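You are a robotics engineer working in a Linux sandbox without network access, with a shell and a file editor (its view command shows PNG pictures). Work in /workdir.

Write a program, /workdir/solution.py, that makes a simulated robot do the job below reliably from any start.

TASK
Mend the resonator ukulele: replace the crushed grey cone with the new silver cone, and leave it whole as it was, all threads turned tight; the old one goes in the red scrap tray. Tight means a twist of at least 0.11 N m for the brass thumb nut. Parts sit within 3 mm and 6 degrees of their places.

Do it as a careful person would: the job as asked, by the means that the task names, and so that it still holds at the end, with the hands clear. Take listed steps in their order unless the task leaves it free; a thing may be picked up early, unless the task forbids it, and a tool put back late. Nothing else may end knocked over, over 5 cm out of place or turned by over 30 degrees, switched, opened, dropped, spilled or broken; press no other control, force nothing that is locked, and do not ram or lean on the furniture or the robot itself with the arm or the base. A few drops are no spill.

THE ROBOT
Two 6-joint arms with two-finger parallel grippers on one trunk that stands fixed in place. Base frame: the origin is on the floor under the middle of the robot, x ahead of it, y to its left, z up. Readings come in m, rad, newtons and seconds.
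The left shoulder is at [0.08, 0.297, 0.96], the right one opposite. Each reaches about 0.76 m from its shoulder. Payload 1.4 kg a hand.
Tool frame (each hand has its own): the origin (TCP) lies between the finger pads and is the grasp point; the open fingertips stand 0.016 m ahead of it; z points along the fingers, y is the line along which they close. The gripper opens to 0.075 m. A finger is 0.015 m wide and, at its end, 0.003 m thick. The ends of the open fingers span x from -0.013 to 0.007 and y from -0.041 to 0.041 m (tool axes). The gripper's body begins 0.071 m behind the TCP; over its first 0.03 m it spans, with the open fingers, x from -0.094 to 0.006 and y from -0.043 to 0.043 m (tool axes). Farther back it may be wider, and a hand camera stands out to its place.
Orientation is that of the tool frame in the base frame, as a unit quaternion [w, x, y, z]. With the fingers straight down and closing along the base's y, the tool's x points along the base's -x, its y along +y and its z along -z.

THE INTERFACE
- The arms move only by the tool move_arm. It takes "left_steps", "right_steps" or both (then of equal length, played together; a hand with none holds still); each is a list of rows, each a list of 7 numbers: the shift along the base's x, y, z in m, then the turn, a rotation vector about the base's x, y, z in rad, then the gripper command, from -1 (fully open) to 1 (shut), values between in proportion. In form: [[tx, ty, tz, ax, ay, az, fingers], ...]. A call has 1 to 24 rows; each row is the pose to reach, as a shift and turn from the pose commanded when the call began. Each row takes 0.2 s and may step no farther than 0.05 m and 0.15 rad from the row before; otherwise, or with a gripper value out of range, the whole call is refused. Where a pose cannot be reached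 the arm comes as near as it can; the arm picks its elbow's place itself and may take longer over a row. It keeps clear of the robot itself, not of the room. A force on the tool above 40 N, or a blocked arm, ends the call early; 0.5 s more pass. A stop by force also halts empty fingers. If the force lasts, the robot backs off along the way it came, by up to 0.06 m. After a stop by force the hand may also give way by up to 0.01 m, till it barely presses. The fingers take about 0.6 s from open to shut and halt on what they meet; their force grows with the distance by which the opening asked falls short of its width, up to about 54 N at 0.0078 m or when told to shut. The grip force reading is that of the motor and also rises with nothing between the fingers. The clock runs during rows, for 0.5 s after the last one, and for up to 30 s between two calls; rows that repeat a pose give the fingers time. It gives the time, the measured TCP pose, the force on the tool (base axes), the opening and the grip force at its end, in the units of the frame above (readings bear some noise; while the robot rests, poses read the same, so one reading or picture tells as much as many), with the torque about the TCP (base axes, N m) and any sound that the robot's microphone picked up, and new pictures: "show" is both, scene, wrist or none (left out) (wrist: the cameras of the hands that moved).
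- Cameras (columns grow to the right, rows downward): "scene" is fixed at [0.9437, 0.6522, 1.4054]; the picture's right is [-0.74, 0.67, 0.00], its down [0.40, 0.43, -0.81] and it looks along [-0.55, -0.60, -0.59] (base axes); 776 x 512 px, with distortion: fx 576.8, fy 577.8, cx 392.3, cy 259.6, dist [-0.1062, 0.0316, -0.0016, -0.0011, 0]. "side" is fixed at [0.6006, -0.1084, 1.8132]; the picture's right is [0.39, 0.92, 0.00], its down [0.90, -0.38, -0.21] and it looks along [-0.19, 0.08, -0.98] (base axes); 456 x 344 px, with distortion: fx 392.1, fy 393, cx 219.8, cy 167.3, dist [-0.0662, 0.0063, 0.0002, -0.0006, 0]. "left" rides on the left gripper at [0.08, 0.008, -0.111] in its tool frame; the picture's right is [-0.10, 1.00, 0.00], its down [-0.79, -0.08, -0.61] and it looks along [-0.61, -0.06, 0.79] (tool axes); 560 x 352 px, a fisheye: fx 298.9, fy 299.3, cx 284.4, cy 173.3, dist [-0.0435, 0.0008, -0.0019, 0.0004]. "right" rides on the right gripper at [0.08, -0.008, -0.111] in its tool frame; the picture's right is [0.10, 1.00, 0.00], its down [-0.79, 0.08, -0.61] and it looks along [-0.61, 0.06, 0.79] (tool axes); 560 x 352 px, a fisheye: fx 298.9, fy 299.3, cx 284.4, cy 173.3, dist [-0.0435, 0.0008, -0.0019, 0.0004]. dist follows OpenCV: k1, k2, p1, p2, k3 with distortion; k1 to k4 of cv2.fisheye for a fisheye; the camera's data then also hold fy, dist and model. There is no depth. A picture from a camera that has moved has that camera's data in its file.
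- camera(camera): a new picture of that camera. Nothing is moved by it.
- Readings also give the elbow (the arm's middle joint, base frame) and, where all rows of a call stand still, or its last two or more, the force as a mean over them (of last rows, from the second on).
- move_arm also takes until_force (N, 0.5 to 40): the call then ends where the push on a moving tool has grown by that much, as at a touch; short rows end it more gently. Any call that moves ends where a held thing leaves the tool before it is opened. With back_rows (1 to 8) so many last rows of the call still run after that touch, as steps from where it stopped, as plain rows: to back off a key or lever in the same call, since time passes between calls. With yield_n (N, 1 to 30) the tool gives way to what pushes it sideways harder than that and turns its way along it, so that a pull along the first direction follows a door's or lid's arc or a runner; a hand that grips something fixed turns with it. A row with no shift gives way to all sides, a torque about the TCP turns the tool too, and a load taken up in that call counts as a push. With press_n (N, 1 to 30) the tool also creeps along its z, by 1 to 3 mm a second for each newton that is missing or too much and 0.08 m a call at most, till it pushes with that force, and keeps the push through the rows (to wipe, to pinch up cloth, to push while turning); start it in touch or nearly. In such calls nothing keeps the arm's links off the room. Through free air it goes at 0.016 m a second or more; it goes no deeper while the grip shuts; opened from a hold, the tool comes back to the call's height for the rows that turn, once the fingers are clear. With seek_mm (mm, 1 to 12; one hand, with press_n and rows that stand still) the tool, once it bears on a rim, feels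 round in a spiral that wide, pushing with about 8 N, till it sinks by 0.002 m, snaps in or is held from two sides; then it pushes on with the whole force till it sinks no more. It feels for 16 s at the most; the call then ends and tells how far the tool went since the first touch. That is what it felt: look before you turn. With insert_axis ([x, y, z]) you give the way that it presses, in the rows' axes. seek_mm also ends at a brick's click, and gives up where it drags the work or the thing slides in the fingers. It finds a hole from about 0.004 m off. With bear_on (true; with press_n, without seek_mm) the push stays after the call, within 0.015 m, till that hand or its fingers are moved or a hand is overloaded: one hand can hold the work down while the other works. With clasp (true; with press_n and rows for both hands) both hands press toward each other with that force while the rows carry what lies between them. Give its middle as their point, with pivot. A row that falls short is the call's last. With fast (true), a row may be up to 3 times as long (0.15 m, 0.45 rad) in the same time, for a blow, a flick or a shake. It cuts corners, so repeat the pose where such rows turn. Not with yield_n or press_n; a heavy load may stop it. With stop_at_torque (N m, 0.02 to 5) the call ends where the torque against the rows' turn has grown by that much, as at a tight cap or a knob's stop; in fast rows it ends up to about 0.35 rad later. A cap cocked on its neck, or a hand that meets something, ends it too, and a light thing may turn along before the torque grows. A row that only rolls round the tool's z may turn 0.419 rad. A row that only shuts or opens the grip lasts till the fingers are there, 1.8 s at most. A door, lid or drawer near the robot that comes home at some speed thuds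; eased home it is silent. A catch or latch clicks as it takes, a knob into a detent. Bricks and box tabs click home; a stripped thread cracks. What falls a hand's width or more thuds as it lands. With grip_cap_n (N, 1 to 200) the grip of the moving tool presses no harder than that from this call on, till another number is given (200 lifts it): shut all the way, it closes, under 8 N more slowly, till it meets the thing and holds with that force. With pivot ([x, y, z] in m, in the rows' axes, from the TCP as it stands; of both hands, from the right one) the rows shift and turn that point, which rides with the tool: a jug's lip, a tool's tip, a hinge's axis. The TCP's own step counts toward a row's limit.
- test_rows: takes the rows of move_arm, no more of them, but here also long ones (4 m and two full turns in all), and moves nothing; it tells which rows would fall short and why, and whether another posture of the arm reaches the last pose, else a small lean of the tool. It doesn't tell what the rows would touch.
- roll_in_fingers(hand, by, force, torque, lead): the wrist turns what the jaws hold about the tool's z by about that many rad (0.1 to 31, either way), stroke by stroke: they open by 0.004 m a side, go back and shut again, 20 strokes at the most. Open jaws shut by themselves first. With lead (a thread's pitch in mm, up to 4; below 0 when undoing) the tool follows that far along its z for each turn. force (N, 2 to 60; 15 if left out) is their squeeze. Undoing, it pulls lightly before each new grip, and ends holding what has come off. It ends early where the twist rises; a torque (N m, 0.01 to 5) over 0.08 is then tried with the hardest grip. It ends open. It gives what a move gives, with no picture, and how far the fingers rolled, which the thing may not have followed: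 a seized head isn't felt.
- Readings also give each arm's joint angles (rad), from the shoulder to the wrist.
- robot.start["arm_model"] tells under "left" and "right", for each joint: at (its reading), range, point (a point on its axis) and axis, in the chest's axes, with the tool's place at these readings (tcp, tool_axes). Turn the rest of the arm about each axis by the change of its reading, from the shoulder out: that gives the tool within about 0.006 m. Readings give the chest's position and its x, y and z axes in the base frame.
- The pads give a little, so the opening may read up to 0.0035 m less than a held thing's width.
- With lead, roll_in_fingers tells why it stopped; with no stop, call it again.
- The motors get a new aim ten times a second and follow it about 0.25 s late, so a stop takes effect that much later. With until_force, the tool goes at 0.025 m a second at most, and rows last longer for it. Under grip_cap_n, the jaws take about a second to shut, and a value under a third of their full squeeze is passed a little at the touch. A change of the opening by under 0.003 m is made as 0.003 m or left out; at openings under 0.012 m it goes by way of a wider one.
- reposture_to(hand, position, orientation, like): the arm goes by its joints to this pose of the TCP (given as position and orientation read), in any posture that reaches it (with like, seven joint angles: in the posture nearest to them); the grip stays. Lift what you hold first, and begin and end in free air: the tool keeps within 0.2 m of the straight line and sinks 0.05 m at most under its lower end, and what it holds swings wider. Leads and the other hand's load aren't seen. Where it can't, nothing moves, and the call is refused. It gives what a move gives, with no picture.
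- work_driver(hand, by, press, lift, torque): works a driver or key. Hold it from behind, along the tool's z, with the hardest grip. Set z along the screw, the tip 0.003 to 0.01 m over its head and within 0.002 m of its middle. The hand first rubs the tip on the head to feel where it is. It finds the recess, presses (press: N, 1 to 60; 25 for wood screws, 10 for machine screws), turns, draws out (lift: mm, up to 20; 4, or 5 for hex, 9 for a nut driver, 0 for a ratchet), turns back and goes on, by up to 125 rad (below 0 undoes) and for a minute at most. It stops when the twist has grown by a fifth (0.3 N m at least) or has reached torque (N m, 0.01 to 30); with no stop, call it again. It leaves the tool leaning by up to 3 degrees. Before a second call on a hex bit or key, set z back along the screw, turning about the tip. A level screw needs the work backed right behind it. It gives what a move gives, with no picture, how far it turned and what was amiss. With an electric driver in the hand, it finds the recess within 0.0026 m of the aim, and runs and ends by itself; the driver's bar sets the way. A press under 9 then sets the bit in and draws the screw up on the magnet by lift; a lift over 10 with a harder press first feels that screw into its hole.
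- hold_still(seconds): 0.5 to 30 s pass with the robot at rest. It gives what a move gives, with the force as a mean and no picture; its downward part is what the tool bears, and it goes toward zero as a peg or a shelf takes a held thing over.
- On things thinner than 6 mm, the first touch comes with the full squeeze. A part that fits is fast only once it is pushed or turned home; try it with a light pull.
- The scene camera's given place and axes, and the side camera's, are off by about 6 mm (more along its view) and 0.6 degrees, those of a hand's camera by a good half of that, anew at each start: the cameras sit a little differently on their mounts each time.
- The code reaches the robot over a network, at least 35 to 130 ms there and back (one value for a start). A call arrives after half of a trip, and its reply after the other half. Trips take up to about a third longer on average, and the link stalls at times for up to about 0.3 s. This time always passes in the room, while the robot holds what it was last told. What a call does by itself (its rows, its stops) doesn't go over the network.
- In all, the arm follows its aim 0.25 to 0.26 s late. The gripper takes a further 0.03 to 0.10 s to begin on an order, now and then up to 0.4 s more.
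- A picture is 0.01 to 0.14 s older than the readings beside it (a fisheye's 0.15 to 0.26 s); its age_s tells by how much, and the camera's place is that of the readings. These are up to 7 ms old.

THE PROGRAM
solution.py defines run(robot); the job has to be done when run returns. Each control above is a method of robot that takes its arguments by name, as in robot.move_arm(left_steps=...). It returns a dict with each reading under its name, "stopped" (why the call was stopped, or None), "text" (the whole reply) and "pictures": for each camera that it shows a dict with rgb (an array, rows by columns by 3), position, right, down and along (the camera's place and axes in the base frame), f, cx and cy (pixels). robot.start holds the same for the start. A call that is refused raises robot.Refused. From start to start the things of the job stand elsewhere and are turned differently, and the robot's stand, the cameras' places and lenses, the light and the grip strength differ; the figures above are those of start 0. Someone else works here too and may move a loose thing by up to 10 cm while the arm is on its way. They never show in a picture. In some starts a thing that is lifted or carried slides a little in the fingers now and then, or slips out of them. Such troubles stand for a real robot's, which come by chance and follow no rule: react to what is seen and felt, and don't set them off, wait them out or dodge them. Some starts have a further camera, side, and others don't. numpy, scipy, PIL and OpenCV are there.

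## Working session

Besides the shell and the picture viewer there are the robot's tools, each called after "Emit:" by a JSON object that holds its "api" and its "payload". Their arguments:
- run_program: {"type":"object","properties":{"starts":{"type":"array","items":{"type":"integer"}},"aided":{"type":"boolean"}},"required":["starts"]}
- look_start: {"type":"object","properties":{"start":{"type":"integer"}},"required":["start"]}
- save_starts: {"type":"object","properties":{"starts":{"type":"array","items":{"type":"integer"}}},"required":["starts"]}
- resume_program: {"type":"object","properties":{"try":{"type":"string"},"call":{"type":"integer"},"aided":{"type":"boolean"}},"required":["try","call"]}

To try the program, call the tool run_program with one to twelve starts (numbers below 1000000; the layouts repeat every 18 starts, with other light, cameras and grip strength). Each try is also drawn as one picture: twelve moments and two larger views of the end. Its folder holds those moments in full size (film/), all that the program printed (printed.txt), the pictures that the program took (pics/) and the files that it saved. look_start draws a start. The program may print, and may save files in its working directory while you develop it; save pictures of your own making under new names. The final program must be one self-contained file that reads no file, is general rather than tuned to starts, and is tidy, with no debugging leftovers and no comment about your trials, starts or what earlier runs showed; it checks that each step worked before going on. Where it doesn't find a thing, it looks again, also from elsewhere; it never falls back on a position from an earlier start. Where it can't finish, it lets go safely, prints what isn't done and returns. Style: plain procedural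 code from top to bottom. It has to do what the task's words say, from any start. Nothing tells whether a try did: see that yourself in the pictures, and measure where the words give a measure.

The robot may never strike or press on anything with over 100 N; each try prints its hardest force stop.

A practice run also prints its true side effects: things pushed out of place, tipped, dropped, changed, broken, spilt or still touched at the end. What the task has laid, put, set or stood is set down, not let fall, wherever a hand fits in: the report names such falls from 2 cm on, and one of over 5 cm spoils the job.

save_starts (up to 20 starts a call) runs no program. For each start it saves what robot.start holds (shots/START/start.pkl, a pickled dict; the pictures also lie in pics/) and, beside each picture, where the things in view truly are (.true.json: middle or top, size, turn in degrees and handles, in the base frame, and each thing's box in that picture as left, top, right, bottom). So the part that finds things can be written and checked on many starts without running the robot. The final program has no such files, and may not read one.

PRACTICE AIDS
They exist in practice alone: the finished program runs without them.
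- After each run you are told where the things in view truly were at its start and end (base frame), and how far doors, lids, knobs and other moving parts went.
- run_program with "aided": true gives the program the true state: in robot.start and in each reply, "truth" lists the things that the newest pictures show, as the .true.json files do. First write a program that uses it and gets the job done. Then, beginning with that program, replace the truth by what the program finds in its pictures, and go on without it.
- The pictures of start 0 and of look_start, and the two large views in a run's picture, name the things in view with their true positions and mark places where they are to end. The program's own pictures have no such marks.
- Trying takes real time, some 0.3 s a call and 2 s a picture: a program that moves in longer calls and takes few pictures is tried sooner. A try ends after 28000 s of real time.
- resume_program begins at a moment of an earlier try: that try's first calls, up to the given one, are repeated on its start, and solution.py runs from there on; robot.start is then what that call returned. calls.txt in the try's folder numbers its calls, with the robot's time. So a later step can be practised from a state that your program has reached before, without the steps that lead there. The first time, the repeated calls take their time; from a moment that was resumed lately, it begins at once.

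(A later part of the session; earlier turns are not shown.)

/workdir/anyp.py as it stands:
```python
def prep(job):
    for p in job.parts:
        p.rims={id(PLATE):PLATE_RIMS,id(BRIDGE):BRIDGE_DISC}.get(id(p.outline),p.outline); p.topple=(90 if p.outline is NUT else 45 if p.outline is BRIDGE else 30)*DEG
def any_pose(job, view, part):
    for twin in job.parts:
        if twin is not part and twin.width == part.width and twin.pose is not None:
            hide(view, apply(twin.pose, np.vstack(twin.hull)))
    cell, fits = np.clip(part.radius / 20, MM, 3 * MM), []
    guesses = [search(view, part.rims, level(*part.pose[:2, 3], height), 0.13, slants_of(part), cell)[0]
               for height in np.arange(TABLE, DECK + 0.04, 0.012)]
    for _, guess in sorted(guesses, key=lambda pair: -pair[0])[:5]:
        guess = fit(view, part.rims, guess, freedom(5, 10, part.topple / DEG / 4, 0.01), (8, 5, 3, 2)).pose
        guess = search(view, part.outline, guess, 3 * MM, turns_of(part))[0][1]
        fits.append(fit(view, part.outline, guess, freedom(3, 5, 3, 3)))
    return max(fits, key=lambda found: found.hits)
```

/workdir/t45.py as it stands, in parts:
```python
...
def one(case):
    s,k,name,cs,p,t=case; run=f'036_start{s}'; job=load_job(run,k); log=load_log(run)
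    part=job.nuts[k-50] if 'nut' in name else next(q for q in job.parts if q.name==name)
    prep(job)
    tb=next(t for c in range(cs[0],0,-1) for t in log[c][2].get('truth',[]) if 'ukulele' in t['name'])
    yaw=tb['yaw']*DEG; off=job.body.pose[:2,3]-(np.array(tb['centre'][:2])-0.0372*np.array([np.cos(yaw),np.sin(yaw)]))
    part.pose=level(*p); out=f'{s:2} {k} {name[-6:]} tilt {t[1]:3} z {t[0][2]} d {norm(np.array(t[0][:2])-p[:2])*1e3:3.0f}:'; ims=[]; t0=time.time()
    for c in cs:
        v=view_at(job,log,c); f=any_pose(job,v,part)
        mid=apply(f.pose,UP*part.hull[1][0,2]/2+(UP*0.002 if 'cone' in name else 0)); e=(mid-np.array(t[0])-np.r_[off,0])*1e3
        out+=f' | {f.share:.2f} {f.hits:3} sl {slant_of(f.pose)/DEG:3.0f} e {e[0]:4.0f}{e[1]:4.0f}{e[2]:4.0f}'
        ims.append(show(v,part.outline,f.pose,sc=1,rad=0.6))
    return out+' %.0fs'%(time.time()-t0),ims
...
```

```bash
cd /workdir; sed -i "s/v=view_at(job,log,c);/v=view_at(job,log,c,next(iter(log[c][2]['pictures'])));/; s/Pool(8)/Pool(2)/" t45.py; export OMP_NUM_THREADS=1 OPENBLAS_NUM_THREADS=1; time python3 t45.py plate cone bridge
```

```text
 0 53 bridge tilt  90 z 0.02 d 510: | 0.36  32 sl  44 e  486 -90 822 | 0.30  27 sl   8 e  376  56 778 | 0.39  35 sl  46 e  643   2 776 4s
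 0 54 d cone tilt   0 z 0.792 d   8: | 0.74  79 sl   0 e    0  -4  27 | 0.77  86 sl   0 e    0  -4  28 | 0.99  70 sl   0 e   -0  -4  26 6s
 0 55 w cone tilt   0 z 0.758 d  44: | 0.64 110 sl   0 e   -3-199  61 | 0.65  78 sl   4 e   12 -12  -9 | 0.78 137 sl   1 e   12 -10   0 6s
 0 56  plate tilt   0 z 0.755 d  98: | 0.23 115 sl   1 e  188 201   5 | 0.83 390 sl   1 e    7 -11   2 | 0.23  60 sl  13 e  128 193  85 31s
 2 53 bridge tilt  17 z 0.789 d  49: | 0.89  80 sl  18 e   -4   1   3 | 0.43  39 sl   9 e   -5  -9  -5 | 0.78  70 sl  12 e   -4  -1  12 4s
 2 54 d cone tilt   0 z 0.762 d  10: | 0.97 103 sl   1 e   -2  -3   7 | 0.86  90 sl   1 e   -2  -3   7 | 0.97 100 sl   1 e   -1  -2   6 6s
 2 55 w cone tilt  23 z 0.787 d  70: | 0.57  91 sl   0 e   22-167  31 | 0.53  77 sl   0 e   24-166  30 | 0.66 115 sl  23 e    0   2  -2 6s
 2 56  plate tilt  22 z 0.789 d  63: | 0.88 451 sl  22 e   -0  -1   1 | 0.15  77 sl  25 e  -18 -71  -3 | 0.72 372 sl  22 e   -0   0   0 33s
 3 53 bridge tilt 172 z 0.789 d  24: | 0.37  33 sl  39 e   75 -42  30 | 0.39  35 sl  45 e   -4 -40  -7 | 0.66  59 sl   4 e    2   1   2 4s
 3 54 d cone tilt   0 z 0.792 d  16: | 0.76  92 sl   0 e   -3  -0  27 | 0.81 104 sl   0 e   -3  -0  27 | 0.76  97 sl   0 e   -1  -2  26 6s
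 3 55 w cone tilt   0 z 0.758 d  11: | 0.86 125 sl   1 e  -22  -1  -1 | 0.87 128 sl   1 e  -22   0  -2 | 0.83 119 sl   1 e  -21  -2  -1 6s
 3 56  plate tilt   0 z 0.755 d   4: | 0.94 445 sl   0 e  -17  -2   1 | 0.92 423 sl   1 e  -17   0  -0 | 0.89 414 sl   0 e  -17  -2   0 30s
 5 53 bridge tilt   0 z 0.813 d  43: | 0.36  31 sl  41 e   44 -31   6 | 0.87  78 sl   6 e    1   3   4 | 0.49  44 sl  13 e  -18 -21  20 4s
 6 53 bridge tilt   0 z 0.813 d   1: | 0.93  84 sl   2 e    0  -4  -1 | 0.47  42 sl  31 e  -66 -58 -39 | 0.94  85 sl   0 e    0  -2   0 4s
 8 53 bridge tilt   0 z 0.813 d  13: | 0.96  86 sl   1 e    0   1  -1 | 0.97  87 sl   1 e    0  -0  -2 | 0.99  89 sl   1 e    0  -1  -2 5s
 8 54 w cone tilt   1 z 0.759 d  28: | 0.65  98 sl   1 e   -6  -1  -0 | 0.64 112 sl   1 e   -5  -1  -1 | 0.29  48 sl  30 e   88  55  61 6s
 8 55  plate tilt   0 z 0.755 d  99: | 0.27 133 sl   0 e  238 -74   6 | 0.31 136 sl   0 e  212 -93   5 | 0.31 137 sl   0 e  229 -43   5 30s
 9 53 bridge tilt   0 z 0.813 d  14: | 0.94  85 sl   2 e    1  -2  -1 | 0.89  80 sl   1 e    2  -1  -2 | 0.90  81 sl   1 e   -0  -3   2 4s
 9 54 d cone tilt  14 z 0.821 d  15: | 0.52  66 sl   8 e  -25  -7  33 | 0.64  79 sl  14 e   -1  -2  -0 | 0.62  79 sl  13 e   -1  -2  -1 5s
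 9 55 w cone tilt  27 z 0.79 d 157: | 0.69 114 sl  14 e  -12-203  31 | 0.62  96 sl  14 e  -10-201  31 | 0.35  57 sl  10 e  -17-138  20 5s
 9 56  plate tilt   0 z 0.755 d  65: | 0.97 490 sl   0 e  -17   3  -0 | 0.19 101 sl   2 e -195-157  12 | 0.89 462 sl   0 e  -17   0  -0 31s
11 53 bridge tilt  20 z 0.754 d  23: | 0.48  43 sl  30 e    2 -11  85 | 0.98  88 sl  18 e   -2  -2  -2 | 0.48  43 sl  50 e  -12 -11  15 4s
11 54 d cone tilt   0 z 0.792 d  31: | 0.73  75 sl   1 e   -0  -1  27 | 0.67  63 sl   9 e    2  11  26 | 0.77  94 sl   0 e   -1  -2  27 5s
11 55 w cone tilt  25 z 0.788 d 162: | 0.55  86 sl   0 e   42-158  31 | 0.60  93 sl   1 e   43-157  30 | 0.59  92 sl   1 e   41-161  30 6s
14 53 bridge tilt   0 z 0.813 d  34: | 0.82  74 sl   6 e   -2  -1   2 | 0.97  87 sl   1 e    0  -1  -2 | 0.92  83 sl   2 e   -1  -2  -0 4s
14 54 d cone tilt   0 z 0.792 d   9: | 0.80  90 sl   0 e   -1  -4  27 | 0.73  86 sl   0 e   -2  -3  28 | 0.99  73 sl   0 e   -1  -3  25 6s
14 55 w cone tilt   8 z 0.827 d  45: | 0.33  55 sl  11 e  -12 -51  -1 | 0.41  68 sl   5 e  -14 -49 -10 | 0.44  72 sl   7 e   -5  -8   9 5s
14 56  plate tilt   0 z 0.755 d  74: | 0.92 455 sl   1 e   -2  -2   2 | 0.86 446 sl   1 e   -0  -1   1 | 0.93 212 sl   1 e   -1  -1   2 31s
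17 53 bridge tilt  16 z 0.789 d  18: | 0.68  61 sl  22 e   -0   4   8 | 0.72  65 sl   6 e    4   8  20 | 0.90  81 sl  14 e    2   1  -1 4s
17 54 d cone tilt  19 z 0.795 d  33: | 0.83  95 sl  19 e   -1  -3  -3 | 0.34  37 sl  21 e   18 -73  56 | 0.77  96 sl  19 e   -1  -4  -3 6s
17 55 w cone tilt   0 z 0.758 d  18: | 0.61 107 sl   0 e  129-130  58 | 0.51  69 sl   8 e  -11  12   2 | 0.87 120 sl   1 e   -3  10   0 6s
17 56  plate tilt  22 z 0.789 d  26: | 0.89 445 sl  22 e   -0  12  -0 | 0.16  83 sl   8 e   -8 -25   9 | 0.74 387 sl  21 e   -1  10  -0 30s
real	3m15.836s
user	6m1.818s
sys	0m1.225s
```

```bash
cd /workdir && wc -l src/*.py && cat src/a_geom.py src/b_parts.py
```

```text
   92 src/a_geom.py
   94 src/b_parts.py
  144 src/c_vision.py
  125 src/d_arm.py
  123 src/e_move.py
  215 src/f_things.py
  163 src/g_room.py
  252 src/h_carry.py
  157 src/i_nuts.py
  146 src/y_run.py
  101 src/z_dev.py
 1612 total
from contextlib import suppress
from types import SimpleNamespace

import cv2
import numpy as np
from numpy.linalg import inv, norm
from scipy.ndimage import map_coordinates
from scipy.optimize import least_squares
from scipy.spatial.transform import Rotation

MM = 0.001
DEG = np.pi / 180
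UP = np.array([0.0, 0.0, 1.0])


class Trouble(Exception):
    """A step could not be done."""


# ---------------------------------------------------------------- poses and cameras

def rigid(turn=np.eye(3), place=(0, 0, 0)):
    pose = np.eye(4)
    pose[:3, :3], pose[:3, 3] = turn, place
    return pose


def rot(vector):
    return cv2.Rodrigues(np.array(vector, float))[0]


def rotvec(turn):
    return Rotation.from_matrix(turn).as_rotvec()


def twist(x):
    return rigid(rot(x[3:6]), x[:3])


def untwist(pose):
    return np.r_[pose[:3, 3], rotvec(pose[:3, :3])]


def level(x, y, z, yaw=0.0):
    return rigid(rot(UP * yaw), (x, y, z))


def raised(pose, height):
    return level(0, 0, height) @ pose


def apply(pose, points):
    return np.asarray(points, float) @ pose[:3, :3].T + pose[:3, 3]


def yaw_of(pose):
    return np.arctan2(pose[1, 0], pose[0, 0])


def slant_of(pose):
    return np.arccos(np.clip(pose[2, 2], -1, 1))


def wrap(angle):
    return (angle + np.pi) % (2 * np.pi) - np.pi


def squared_up(axes):
    u, _, v = np.linalg.svd(axes)
    return u @ v


def camera_pose(picture):
    return rigid(squared_up(np.c_[picture['right'], picture['down'], picture['along']]), picture['position'])


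def project(view, points):
    """Pixels of points given in the world."""
    lens, k = view.lens, view.lens['dist']
    x, y, z = np.moveaxis((points - view.pose[:3, 3]) @ view.pose[:3, :3], -1, 0)
    if lens['model'] == 'fisheye':
        r = np.hypot(x, y) + 1e-12
        t = np.minimum(np.arctan2(r, z), 1.6)
        s = t * np.polyval([k[3], k[2], k[1], k[0], 1], t * t) / r
        u, v = x * s, y * s
    else:
        x, y = x / np.maximum(z, MM), y / np.maximum(z, MM)
        r2 = np.minimum(x * x + y * y, 1.5)
        s = np.polyval([k[4], k[1], k[0], 1], r2)
        u = x * s + 2 * k[2] * x * y + k[3] * (r2 + 2 * x * x)
        v = y * s + 2 * k[3] * x * y + k[2] * (r2 + 2 * y * y)
    return np.stack([lens['f'] * u + lens['cx'], lens['fy'] * v + lens['cy']], -1)


# ---------------------------------------------------------------- the parts' shapes
# An outline is rows of: point, direction along it, colour layer, the sign of that layer's rise outward,
# and from where the edge shows (1: from outside only, -1: from inside only, 0: from everywhere).

LIGHT, GREEN, YELLOW, TEAL, BRASS = range(5)
TABLE = 0.740
DECK = TABLE + 58 * MM


def ring(x, y, z, radius, count, layer, sign, arc=(0, 360)):
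    a = np.interp(np.arange(count) + 0.5, [0, count], arc) * DEG
    cos, sin, one = np.cos(a), np.sin(a), np.ones(count)
    return np.c_[(x + radius * cos) * MM, (y + radius * sin) * MM, z * MM * one, -sin, cos, 0 * one,
                 layer * one, sign * one, 0 * one]


def stroke(start, end, count, layer, sign):
    start, step = np.array(start, float), np.subtract(end, start)
    points = start + step * ((np.arange(count) + 0.5) / count)[:, None]
    return np.c_[points * MM, np.tile([*(step / norm(step)), layer, sign, 0], (count, 1))]


def prism(top, depth):
    """The silhouette of an upright wall that reaches depth millimetres down from the outline top."""
    return np.vstack([top + [0, 0, 0, 0, 0, 0, 0, 0, -1], top + [0, 0, -depth * MM, 0, 0, 0, 0, 0, 1]])


def box(x, y, z, spacing, layer, sign):
    corners = np.array([(x, -y, z), (x, y, z), (-x, y, z), (-x, -y, z), (x, -y, z)])
    return np.vstack([stroke(a, b, max(2, int(norm(b - a) / spacing)), layer, sign)
                      for a, b in zip(corners, corners[1:])])


def plate_dots():
    dots = []
    for radius, height, phase, size in ((64, 4.3, 0, 3.6), (52, 7.0, 7.5, 2.8), (41, 9.5, 0, 2.1)):
        for angle in (np.arange(24) * 15 + phase) * DEG:
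            x, y = radius * np.cos(angle), radius * np.sin(angle)
            if abs(x) > 12 or radius > 60:
                dots.append(ring(x, y, 0, size, 6, LIGHT, 1))
                dots[-1][:, 2] = height * MM - 0.225 * (norm(dots[-1][:, :2], axis=1) - radius * MM)
    return np.vstack(dots)


def finger_outline(gap):
    """The fingers' edges as the hand's camera sees them, in the tool's frame."""
    edges = []
    for side in (1, -1):
        for start, end, count in (((-9.6, 0, 12), (-33.0, 1.0, -15), 14), ((6, 6.4, -4), (6, 3.3, 13), 8),
                                  ((6, 17.7, -35), (6, 7.7, -11), 12), ((2, 0, 16), (-4, 0, 16), 3),
                                  ((6, 1.7, 16), (6, 0.7, 16), 1)):
            ends = [(x, side * (gap / MM / 2 + y), z) for x, y, z in (start, end)]
            edges.append(stroke(*ends, count, LIGHT, side))
    return np.vstack(edges)


def finger_blocks(gap):
    """Convex blocks that hold the fingers and the front of the gripper, in the tool's frame."""
    tip = [(6, 0, 16), (6, 3, 16), (-6, 0, 16), (-6, 3, 16), (6, 0, -8), (6, 7, -8), (-27, 0, -8), (-27, 7, -8)]
    root = tip[4:] + [(6, 0, -55), (6, 26, -55), (-68, 0, -55), (-68, 26, -55)]
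    blocks = [(np.array(block) * MM + [0, gap / 2, 0]) * [1, side, 1] for block in (tip, root) for side in (1, -1)]
    return blocks + [np.array([(x, y, z) for x in (6, -94) for y in (-60, 0, 60) for z in (-56, -100)]) * MM]


def mound(radius, top_radius, height):
    """Two rings of points that enclose a round part."""
    return ring(0, 0, 0, radius, 24, 0, 0)[:, :3], ring(0, 0, height, top_radius, 24, 0, 0)[:, :3]


# The body's frame is on its deck, in the middle of the well, x toward the neck; the seated plate shares it.
STUDS = [(85 * np.cos(a * DEG), 85 * np.sin(a * DEG)) for a in (180, 50, -50)]
SOUND_HOLES = np.vstack([ring(130, y, 0.2, 11, 24, LIGHT, 1) for y in (38, -38)])
RIM = np.vstack([ring(0, 0, -1, 99.3, 48, TEAL, -1, (55, 305)), ring(102, 0, -1, 71.1, 12, TEAL, -1, (15, 95)),
                 ring(102, 0, -1, 71.1, 12, TEAL, -1, (-95, -15))])
SIDES = prism(RIM, 56)
OPEN_BODY = np.vstack([SOUND_HOLES, SIDES[:len(RIM)], ring(0, 0, 0, 76.6, 96, TEAL, 1)])
BODY_HULL = (np.vstack([RIM[:, :3] - UP * 57 * MM, [173 * MM, 0, -58 * MM]]), RIM[:, :3] + UP * 11 * MM)

# A loose part's frame is in the middle of its underside; the plate's strap and the bridge's saddle run along y.
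PLATE_RIMS = np.vstack([ring(0, 0, 1.7, 94.3, 72, GREEN, 1), ring(0, 0, 11.4, 27.7, 24, LIGHT, 1)])
PLATE = np.vstack([plate_dots(), PLATE_RIMS, stroke((10, -20, 28), (10, 20, 28), 12, LIGHT, -1),
                   stroke((-10, 20, 28), (-10, -20, 28), 12, LIGHT, -1),
                   *[ring(x, y, 1.7, 2.9, 10, LIGHT, 0) for x, y in STUDS]])
COVERED_BODY = np.vstack([PLATE, SOUND_HOLES])
NUT = np.vstack([prism(ring(0, 0, 8.8, 7.6, 32, BRASS, -1), 8.7), ring(0, 0, 9, 2.7, 12, LIGHT, 1)])
BRIDGE_DISC = prism(ring(0, 0, 7.7, 22, 48, LIGHT, 1), 7.4)
BRIDGE = np.vstack([BRIDGE_DISC, box(1.9, 19, 16, 2, LIGHT, -1)])
HUB = ring(0, 0, 31, 11.8, 32, LIGHT, 0)
CONE = np.vstack([ring(0, 0, 0.5, 75.4, 96, GREEN, 1), ring(0, 0, 0.5, 70, 48, LIGHT, 0), HUB])
CRUSHED_CONE = np.vstack([ring(0, 0, 0.5, 75.4, 96, GREEN, 0), HUB])
TRAY = prism(box(97.5, 97.5, 28, 6, GREEN, 1), 27)
TRAY_HULL = tuple(box(99, 99, z, 6, 0, 0)[:, :3] for z in (0, 28))
```

```bash
cd /workdir && cat src/c_vision.py
```

```text
# ---------------------------------------------------------------- finding outlines in pictures

def make_view(picture, pose):
    """A picture split into colour contrasts, with the camera's pose and the pixels that may be used."""
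    rgb = cv2.GaussianBlur(picture['rgb'].astype(np.float32), (0, 0), 0.6)
    r, g, b = np.moveaxis(rgb, -1, 0)
    layers = np.stack([(r + g + b) / 3, g - r, (r + g) / 2 - b, b - r, 120 * (r + g - 2 * b) / (r + g + 30)])
    scale = cv2.GaussianBlur(layers[LIGHT], (0, 0), 2) + 30
    return SimpleNamespace(lens=picture, pose=pose, rgb=rgb, layers=layers, scale=scale,
                           clear=np.ones(r.shape, np.float32))


def hide(view, points, margin=3):
    """Leave out the part of the picture that a convex thing covers."""
    hull = cv2.convexHull(np.clip(project(view, points), -2000, 2000).round().astype(np.int32))
    cv2.fillConvexPoly(view.clear, hull, 0)
    cv2.polylines(view.clear, [hull], True, 0, 2 * margin)


def sample(image, pixels):
    return map_coordinates(image, [pixels[..., 1], pixels[..., 0]], order=1)


def showing(view, shape, pose):
    """Which points of an outline show from the side on which the camera is."""
    toward = apply(inv(pose), view.pose[:3, 3]) - shape[:, :3]
    return shape[:, 8] * (toward[:, 0] * shape[:, 4] - toward[:, 1] * shape[:, 3]) >= 0


def top_down(view, images, middle, half, cell):
    """Images laid flat on the level plane through middle; rows run along y, columns along x."""
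    steps = np.arange(-half, half + 1) * cell
    x, y = np.meshgrid(middle[0] + steps, middle[1] + steps)
    pixels = project(view, np.stack([x, y, np.full_like(x, middle[2])], -1)).astype(np.float32)
    return [cv2.remap(image, pixels[..., 0], pixels[..., 1], cv2.INTER_LINEAR) for image in images]


def search(view, shape, guess, reach, turns, cell=MM, count=1):
    """Slide an outline over the plane of its guessed pose, with each of some turns: the best (score, pose) pairs."""
    eye = view.pose[:3, 3]
    plane = apply(guess, shape[:, :3])[:, 2].mean()
    size = int(1.3 * norm(shape[:, :2], axis=1).max() / cell) + 12
    span = int(reach / cell) + 1
    middle = np.r_[guess[:2, 3], plane]
    clear, scale, *layers = top_down(view, [view.clear, view.scale, *view.layers], middle, size + span, cell)
    clear = cv2.erode(clear, np.ones((5, 5)))
    slopes = {}
    for layer in np.unique(shape[:, 6]).astype(int):
        flat = cv2.GaussianBlur(layers[layer], (0, 0), 1.0)
        slope = (cv2.Sobel(flat, -1, 1, 0) + 1j * cv2.Sobel(flat, -1, 0, 1)) / np.maximum(scale, 1)
        slopes[layer] = clear * slope / (abs(slope) + 0.15)
    best, best_turn = np.full((2 * span + 1,) * 2, -1.0), np.zeros((2 * span + 1,) * 2, int)
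    for k, turn in enumerate(turns):
        pose = guess @ rigid(rot(turn))
        points, along = apply(pose, shape[:, :3]), shape[:, 3:6] @ pose[:3, :3].T
        shown = showing(view, shape, pose)
        points = eye + (points - eye) * ((plane - eye[2]) / (points[:, 2] - eye[2]))[:, None]
        column, row = np.clip(((points - middle)[:, :2] / cell).round().astype(int) + size, 0, 2 * size).T
        outward = along[:, 1] - 1j * along[:, 0]
        score = 0
        for layer, slope in slopes.items():
            for signed in (True, False):
                chosen = shown & (shape[:, 6] == layer) & ((shape[:, 7] != 0) == signed)
                if chosen.any():
                    stencil = np.zeros((2 * size + 1,) * 2, complex)
                    np.add.at(stencil, (row[chosen], column[chosen]),
                              (outward * shape[:, 7] if signed else outward ** 2)[chosen])
                    field = slope if signed else slope ** 2 / (abs(slope) + 1e-9)
                    for part in (np.real, np.imag):
                        score = score + cv2.matchTemplate(np.float32(part(field)), np.float32(part(stencil)),
                                                          cv2.TM_CCORR) / shown.sum()
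        best_turn[score > best] = k
        best = np.maximum(best, score)
    found = []
    for _ in range(count):
        row, column = np.unravel_index(best.argmax(), best.shape)
        shift = level((column - span) * cell, (row - span) * cell, 0)
        found.append((best[row, column], shift @ guess @ rigid(rot(turns[best_turn[row, column]]))))
        cv2.circle(best, (int(column), int(row)), 5, -1, -1)
    return found


def find_edges(view, shape, pose, width):
    """Across each point of an outline, the strongest fitting edge within width pixels."""
    points = apply(pose, shape[:, :3])
    pixels = project(view, points)
    along = project(view, points + 0.1 * MM * shape[:, 3:6] @ pose[:3, :3].T) - pixels
    across = np.c_[-along[:, 1], along[:, 0]] / (norm(along, axis=1)[:, None] + 1e-12)
    steps = np.arange(-width - 1, width + 1.01, 0.25)
    track = pixels[:, None] + across[:, None] * steps[:, None]
    profile = np.zeros(track.shape[:2])
    for layer in np.unique(shape[:, 6]).astype(int):
        profile[shape[:, 6] == layer] = sample(view.layers[layer], track[shape[:, 6] == layer])
    rise = profile[:, 8:] - profile[:, :-8]
    rise = np.where(shape[:, 7:8] == 0, abs(rise), rise * shape[:, 7:8])
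    peak, each = rise.argmax(1), np.arange(len(shape))
    inner = np.clip(peak, 1, rise.shape[1] - 2)
    a, b, c = rise[each, inner - 1], rise[each, inner], rise[each, inner + 1]
    offset = steps[4:-4][inner] + 0.25 * np.clip(0.5 * (a - c) / (a - 2 * b + c - 1e-9), -1, 1)
    visible = (sample(view.clear, track[:, [0, len(steps) // 2, -1]]) > 0.99).all(1) & showing(view, shape, pose)
    strong = visible & (peak == inner) & (b > 0.045 * sample(view.scale, pixels))
    return pixels + across * offset[:, None], across, visible, strong


def fit(view, shape, start, spread, widths=(5, 3, 2, 2), guess=None):
    """Fit an outline's pose to the edges in a view, near guess as far as spread says.

    Gives the pose, its doubt, how many of the outline's points lie on an edge, and their share of the visible ones.
    """
    guess = start if guess is None else guess
    x = untwist(inv(guess) @ start) / spread

    def misses(x):
        return ((project(view, apply(guess @ twist(x * spread), shape[:, :3])) - edge) * across).sum(1)[strong]

    for width in widths:
        edge, across, visible, strong = find_edges(view, shape, guess @ twist(x * spread), width)
        for _ in range(4):
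            miss = misses(x)
            slope = np.stack([(misses(x + 1e-3 * step) - miss) / 1e-3 for step in np.eye(6)], 1)
            weight = 2 / (1 + (miss / (0.25 * width)) ** 2)
            doubt = inv(slope.T * weight @ slope + np.eye(6))
            x = x - doubt @ (slope.T @ (weight * miss) + x)
    hits = int((abs(misses(x)) < 1).sum())
    return SimpleNamespace(pose=guess @ twist(x * spread), doubt=np.sqrt(np.diag(doubt)) * spread,
                           hits=hits, share=hits / max(16, visible.sum()))


def best_of(fits):
    """The first of some fits, unless a later one is clearly better; the rest is left untried after a very good one."""
    best = None
    for found in fits:
        if best is None or found.hits > 1.12 * best.hits + 2:
            best = found
        if best.share > 0.85:
            break
    return best


def freedom(slide, rise, slant, turn):
    """Spread of a fit: millimetres along and above the thing's plane, degrees of slant and turn."""
    return np.array([slide * MM, slide * MM, rise * MM, slant * DEG, slant * DEG, turn * DEG])
```

```bash
cd /workdir && cat src/d_arm.py src/e_move.py
```

```text
# ---------------------------------------------------------------- the arms: read pose and true pose

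JOINTS = [0, 1, 3, 4, 5, 6]


def make_arm(robot, side):
    start, model = robot.start, robot.start['arm_model'][side]
    chest = rigid(squared_up(np.array(start['chest axes']).T), start['chest position'])
    axes = np.array(model['axis'])[JOINTS] @ chest[:3, :3].T
    arm = SimpleNamespace(robot=robot, side=side, axes=axes / norm(axes, axis=1)[:, None],
                          pivots=apply(chest, np.array(model['point'])[JOINTS]),
                          zero=np.array(model['at'])[JOINTS], limits=np.array(model['range'])[JOINTS],
                          tool=chest @ rigid(squared_up(np.array(model['tool_axes']).T), model['tcp']),
                          errors=np.zeros(len(ERROR_SPREAD)), opening=0.075, load=None, held=None, ready=False)
    take_reading(arm, start)
    arm.aim = arm.read
    arm.mount = arm.given_mount = inv(arm.read) @ camera_pose(start['pictures'][side])
    return arm


def take_reading(arm, reply):
    w, x, y, z = reply[arm.side + '_orientation']
    arm.reply = reply
    arm.read = rigid(Rotation.from_quat([x, y, z, w]).as_matrix(), reply[arm.side + '_position'])
    arm.angles = np.array(reply[arm.side + '_joint angles'])[JOINTS]
    arm.gap = reply[arm.side + '_finger_gap']


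def chain(arm, angles):
    """The tool's pose, and the joints' axes and pivots, at these joint angles."""
    pose, axes, pivots = np.eye(4), np.zeros((6, 3)), np.zeros((6, 3))
    for j in range(6):
        axes[j], pivots[j] = pose[:3, :3] @ arm.axes[j], apply(pose, arm.pivots[j])
        turn = rot(arm.axes[j] * (angles[j] - arm.zero[j]))
        pose = pose @ rigid(turn, arm.pivots[j] - turn @ arm.pivots[j])
    return pose @ arm.tool, axes, pivots


def joint_angles(arm, pose, seed=None):
    """Joint angles that give a read pose, elbow up; None beyond the arm's reach."""
    if seed is None:
        wrist = apply(pose, [-0.044, 0, -0.2]) - arm.pivots[0]
        bearing = np.arctan2(wrist[1], wrist[0])
        roll = wrap(np.arctan2(-pose[0, 1], pose[1, 1]) - bearing)
        seed = [bearing * arm.axes[0, 2], 0.7, 1.3, 1.0, np.pi / 2, roll * np.sign(arm.axes[5, 2])]
    angles = np.array(seed, float)
    for _ in range(25):
        tool, axes, pivots = chain(arm, angles)
        miss = np.r_[pose[:3, 3] - tool[:3, 3], 0.2 * cv2.Rodrigues(pose[:3, :3] @ tool[:3, :3].T)[0].ravel()]
        if norm(miss) < 0.02 * MM:
            return angles
        slope = np.r_[np.cross(axes, tool[:3, 3] - pivots).T, 0.2 * axes.T]
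        step = np.linalg.solve(slope.T @ slope + 1e-6 * np.eye(6), slope.T @ miss)
        angles += step * min(1, 0.4 / abs(step).max())
        angles[2] = max(angles[2], 0.3)
    return None


# Errors of an arm: six joint offsets, the sag of three joints under the arm's weight, and a height.
ERROR_SPREAD = np.array([0.01, 0.03, 0.03, 0.03, 0.03, 0.04, 0.03, 0.03, 0.05, 0.004])


def correction(arm, angles, errors):
    """What takes the read pose to the true one at these joint angles."""
    tool, axes, pivots = chain(arm, angles)
    lever = (axes * np.cross(apply(tool, [-0.044, 0, -0.15]) - pivots, -UP)).sum(1)
    offsets = errors[:6] + np.r_[0, errors[6:9], 0, 0] * lever
    return level(0, 0, errors[9]) @ chain(arm, angles + offsets)[0] @ inv(tool)


def true_pose(arm):
    return correction(arm, arm.angles, arm.errors) @ arm.read


def to_read(arm, pose, seed=None):
    """The read pose and the joint angles at which the tool truly has this pose; None, None if there are none."""
    read = pose if seed is None else inv(correction(arm, seed, arm.errors)) @ pose
    for _ in range(2):
        seed = joint_angles(arm, read, seed)
        if seed is None:
            return None, None
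        read = inv(correction(arm, seed, arm.errors)) @ pose
    return read, seed


def hand_pose(point, heading, tilt, pinch=(0, 0, 0)):
    """The tool's pose with its point pinch at point, the fingers leaning toward heading by tilt."""
    turn = rot(UP * heading) @ rot([0, -tilt, 0]) @ np.diag([-1.0, 1.0, -1.0])
    return rigid(turn, point - turn @ np.array(pinch, float))


def calibrate_mount(arm, picture):
    """Find the hand camera's place from the fingers in its picture."""
    view, outline = make_view(picture, arm.given_mount), finger_outline(arm.gap)
    sight = arm.given_mount[:3, 2]
    found = max((fit(view, outline, rigid(place=sight * depth * MM), freedom(10, 10, 0.3, 0.3),
                     (16, 10, 6, 4, 2, 2), np.eye(4)) for depth in (-8, 0, 8)), key=lambda found: found.share)
    return inv(found.pose) @ arm.given_mount, found.share


def hand_view(arm, hide_fingers=True):
    """The newest picture of the hand's camera."""
    tool = true_pose(arm)
    view = make_view(arm.reply['pictures'][arm.side], tool @ arm.mount)
    for block in finger_blocks(arm.gap) if hide_fingers else ():
        hide(view, apply(tool, block))
    return view


def calibrate_arm(arm, sightings):
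    """Fit the arm's errors to sightings of the level body: joint angles, read pose, its pose from the tool, doubt."""
    def misses(x):
        body, rows = level(x[0], x[1], DECK, x[2]), [x[3:]]
        for angles, read, seen, doubt in sightings:
            off = untwist(inv(body) @ correction(arm, angles, x[3:] * ERROR_SPREAD) @ read @ seen)
            rows.append(off / np.hypot(freedom(0.6, 0.4, 0.15, 0.15), 2 * doubt))
        return np.concatenate(rows)

    first = sightings[0][1] @ sightings[0][2]
    result = least_squares(misses, np.r_[first[:2, 3], yaw_of(first), arm.errors / ERROR_SPREAD],
                           loss='soft_l1', f_scale=2, x_scale='jac')
    arm.errors = result.x[3:] * ERROR_SPREAD
    return level(*result.x[:2], DECK, result.x[2]), np.sqrt(np.mean(result.fun ** 2))


# ---------------------------------------------------------------- moving

CRUISE = DECK + 72 * MM
TIP = np.array([0, 0, 16 * MM])
BEAM_FRONT, BEAM_TOP = 0.172, 0.865


def bearing(arm, point):
    x, y = point[:2] - arm.pivots[0, :2]
    return np.arctan2(y, x)


def heading_of(tool):
    return np.arctan2(-tool[0, 1], tool[1, 1])


def pinch_pose(point, heading, tilt):
    """The tool's pose for gripping what stands over point, with the fingertips' lowest corner at its height."""
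    x = 6 * MM * min(tilt / 0.9, 1)
    return hand_pose(point + UP * (6 * MM - x) * np.sin(tilt), heading, tilt, TIP + [x, 0, 0])


def at_cruise(tool):
    return raised(tool, max(0, CRUISE - apply(tool, TIP)[2]))


def in_reach(arm, tool, spare=1):
    """Whether the arm gets there, for a plan with something to spare, and its camera keeps off its shoulder."""
    from_base = [norm(pose[:2, 3] - arm.pivots[0, :2]) for pose in (tool, tool @ arm.mount)]
    if from_base[0] > 0.75 or from_base[1] < 0.1 + 0.01 * spare:
        return False
    angles, margin = to_read(arm, tool)[1], 0.01 + 0.06 * spare
    return angles is not None and angles[2] > 0.33 + 0.36 * spare and \
        (angles > arm.limits[:, 0] + margin).all() and (angles < arm.limits[:, 1] - margin).all()


def play(arm, reads, openings, **options):
    """Run one call's rows, which go through these read poses at these finger openings."""
    rows = [[*(read[:3, 3] - arm.aim[:3, 3]).tolist(), *rotvec(read[:3, :3] @ arm.aim[:3, :3].T).tolist(),
             float(1 - opening / 0.0375)] for read, opening in zip(reads, openings)]
    take_reading(arm, arm.robot.move_arm(**{arm.side + '_steps': rows}, **options))
    arm.opening, arm.aim = openings[-1], reads[-1]
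    stopped, off = arm.reply['stopped'], untwist(inv(arm.aim) @ arm.read)
    off = max(norm(off[:3]), 0.15 * norm(off[3:]))
    if stopped or off > (4 if 'out of reach' in arm.reply['text'] else 20) * MM:
        arm.aim = arm.read
    if stopped and 'stop_at_torque' not in options or not stopped and off > 20 * MM:
        raise Trouble(stopped or 'the arm did not get where it was sent')


def follow(arm, poses, openings=None, look=False, **options):
    """Go through true poses, a row for each or as many as the rows' limits ask; with look, take a picture there."""
    pace = 3 if options.get('fast') else 1
    reads, gaps, angles = [arm.aim], [], arm.angles
    for pose, opening in zip(poses, openings or [arm.opening] * len(poses)):
        solved = to_read(arm, pose, angles)[1]
        angles = angles if solved is None else solved
        read, last = inv(correction(arm, angles, arm.errors)) @ pose, reads[-1]
        shift, spin = read[:3, 3] - last[:3, 3], rotvec(read[:3, :3] @ last[:3, :3].T)
        count = int(max(norm(shift) / 0.048, norm(spin) / 0.148) / pace) + 1
        reads += [rigid(rot(spin * k) @ last[:3, :3], last[:3, 3] + shift * k)
                  for k in np.linspace(0, 1, count + 1)[1:]]
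        gaps += [opening] * count
    reads, gaps = reads[1:] + reads[-1:] * 2 * look, gaps + gaps[-1:] * 2 * look
    while len(reads) > 24:
        play(arm, reads[:20], gaps[:20], **options)
        reads, gaps = reads[20:], gaps[20:]
    play(arm, reads, gaps, **options, **({'show': 'wrist'} if look else {}))


def aimed_pose(arm):
    return correction(arm, arm.angles, arm.errors) @ arm.aim


def sweep_round(arm, start, end, step=0.04):
    """Poses from start to end that swing round the arm's base and turn the hand through its forward heading."""
    ends = []
    for tool in (start, end):
        angle, heading = bearing(arm, tool[:3, 3]), heading_of(tool)
        ends.append([norm(tool[:2, 3] - arm.pivots[0, :2]), angle, tool[2, 3], wrap(heading - angle),
                     *rotvec(tool[:3, :3] @ hand_pose(UP, heading, 0)[:3, :3].T) @ rot(UP * heading)])
    change = np.subtract(ends[1], ends[0])
    length = norm([change[0], change[1] * max(ends[0][0], ends[1][0]), change[2]])
    count = int(max(length / step, norm([change[1] + change[3], *change[4:6]]) / 0.135, abs(change[3]) / 0.2)) + 1
    poses = []
    for radius, angle, z, swing, *lean in np.linspace(*ends, count + 1)[1:]:
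        place = [*arm.pivots[0, :2] + radius * np.array([np.cos(angle), np.sin(angle)]), z]
        poses.append(rigid(rot(UP * (angle + swing)) @ rot(lean) @ np.diag([-1.0, 1.0, -1.0]), place))
    return poses


def move(arm, tool, step=0.03, **options):
    follow(arm, sweep_round(arm, aimed_pose(arm), tool, step), **options)


def travel(arm, tool, **options):
    """Go to a pose by way of a height at which the hand and its load clear everything on the table."""
    stops = [aimed_pose(arm), at_cruise(aimed_pose(arm)), at_cruise(tool), tool]
    poses = [pose for start, end in zip(stops, stops[1:]) if not np.allclose(start, end, atol=2 * MM)
             for pose in sweep_round(arm, start, end)]
    follow(arm, poses or [tool], **options)


def nudge(arm, tool, look=False):
    """Go to a nearby pose, making up for how far the joints' friction holds the hand off its aim."""
    follow(arm, [tool @ inv(true_pose(arm)) @ aimed_pose(arm)] * (2 - look), look=look)


def settle(arm, tool):
    move(arm, tool, 0.015)
    nudge(arm, tool)


def set_fingers(arm, opening, **options):
    play(arm, [arm.aim] * 3, [opening] * 3, **options)


def park(arm):
    side = 1 if arm.side == 'left' else -1
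    arm.opening = 0.075
    travel(arm, hand_pose(np.array([0.26, 0.45 * side, 0.95]), 0.6 * side, 10 * DEG))
```

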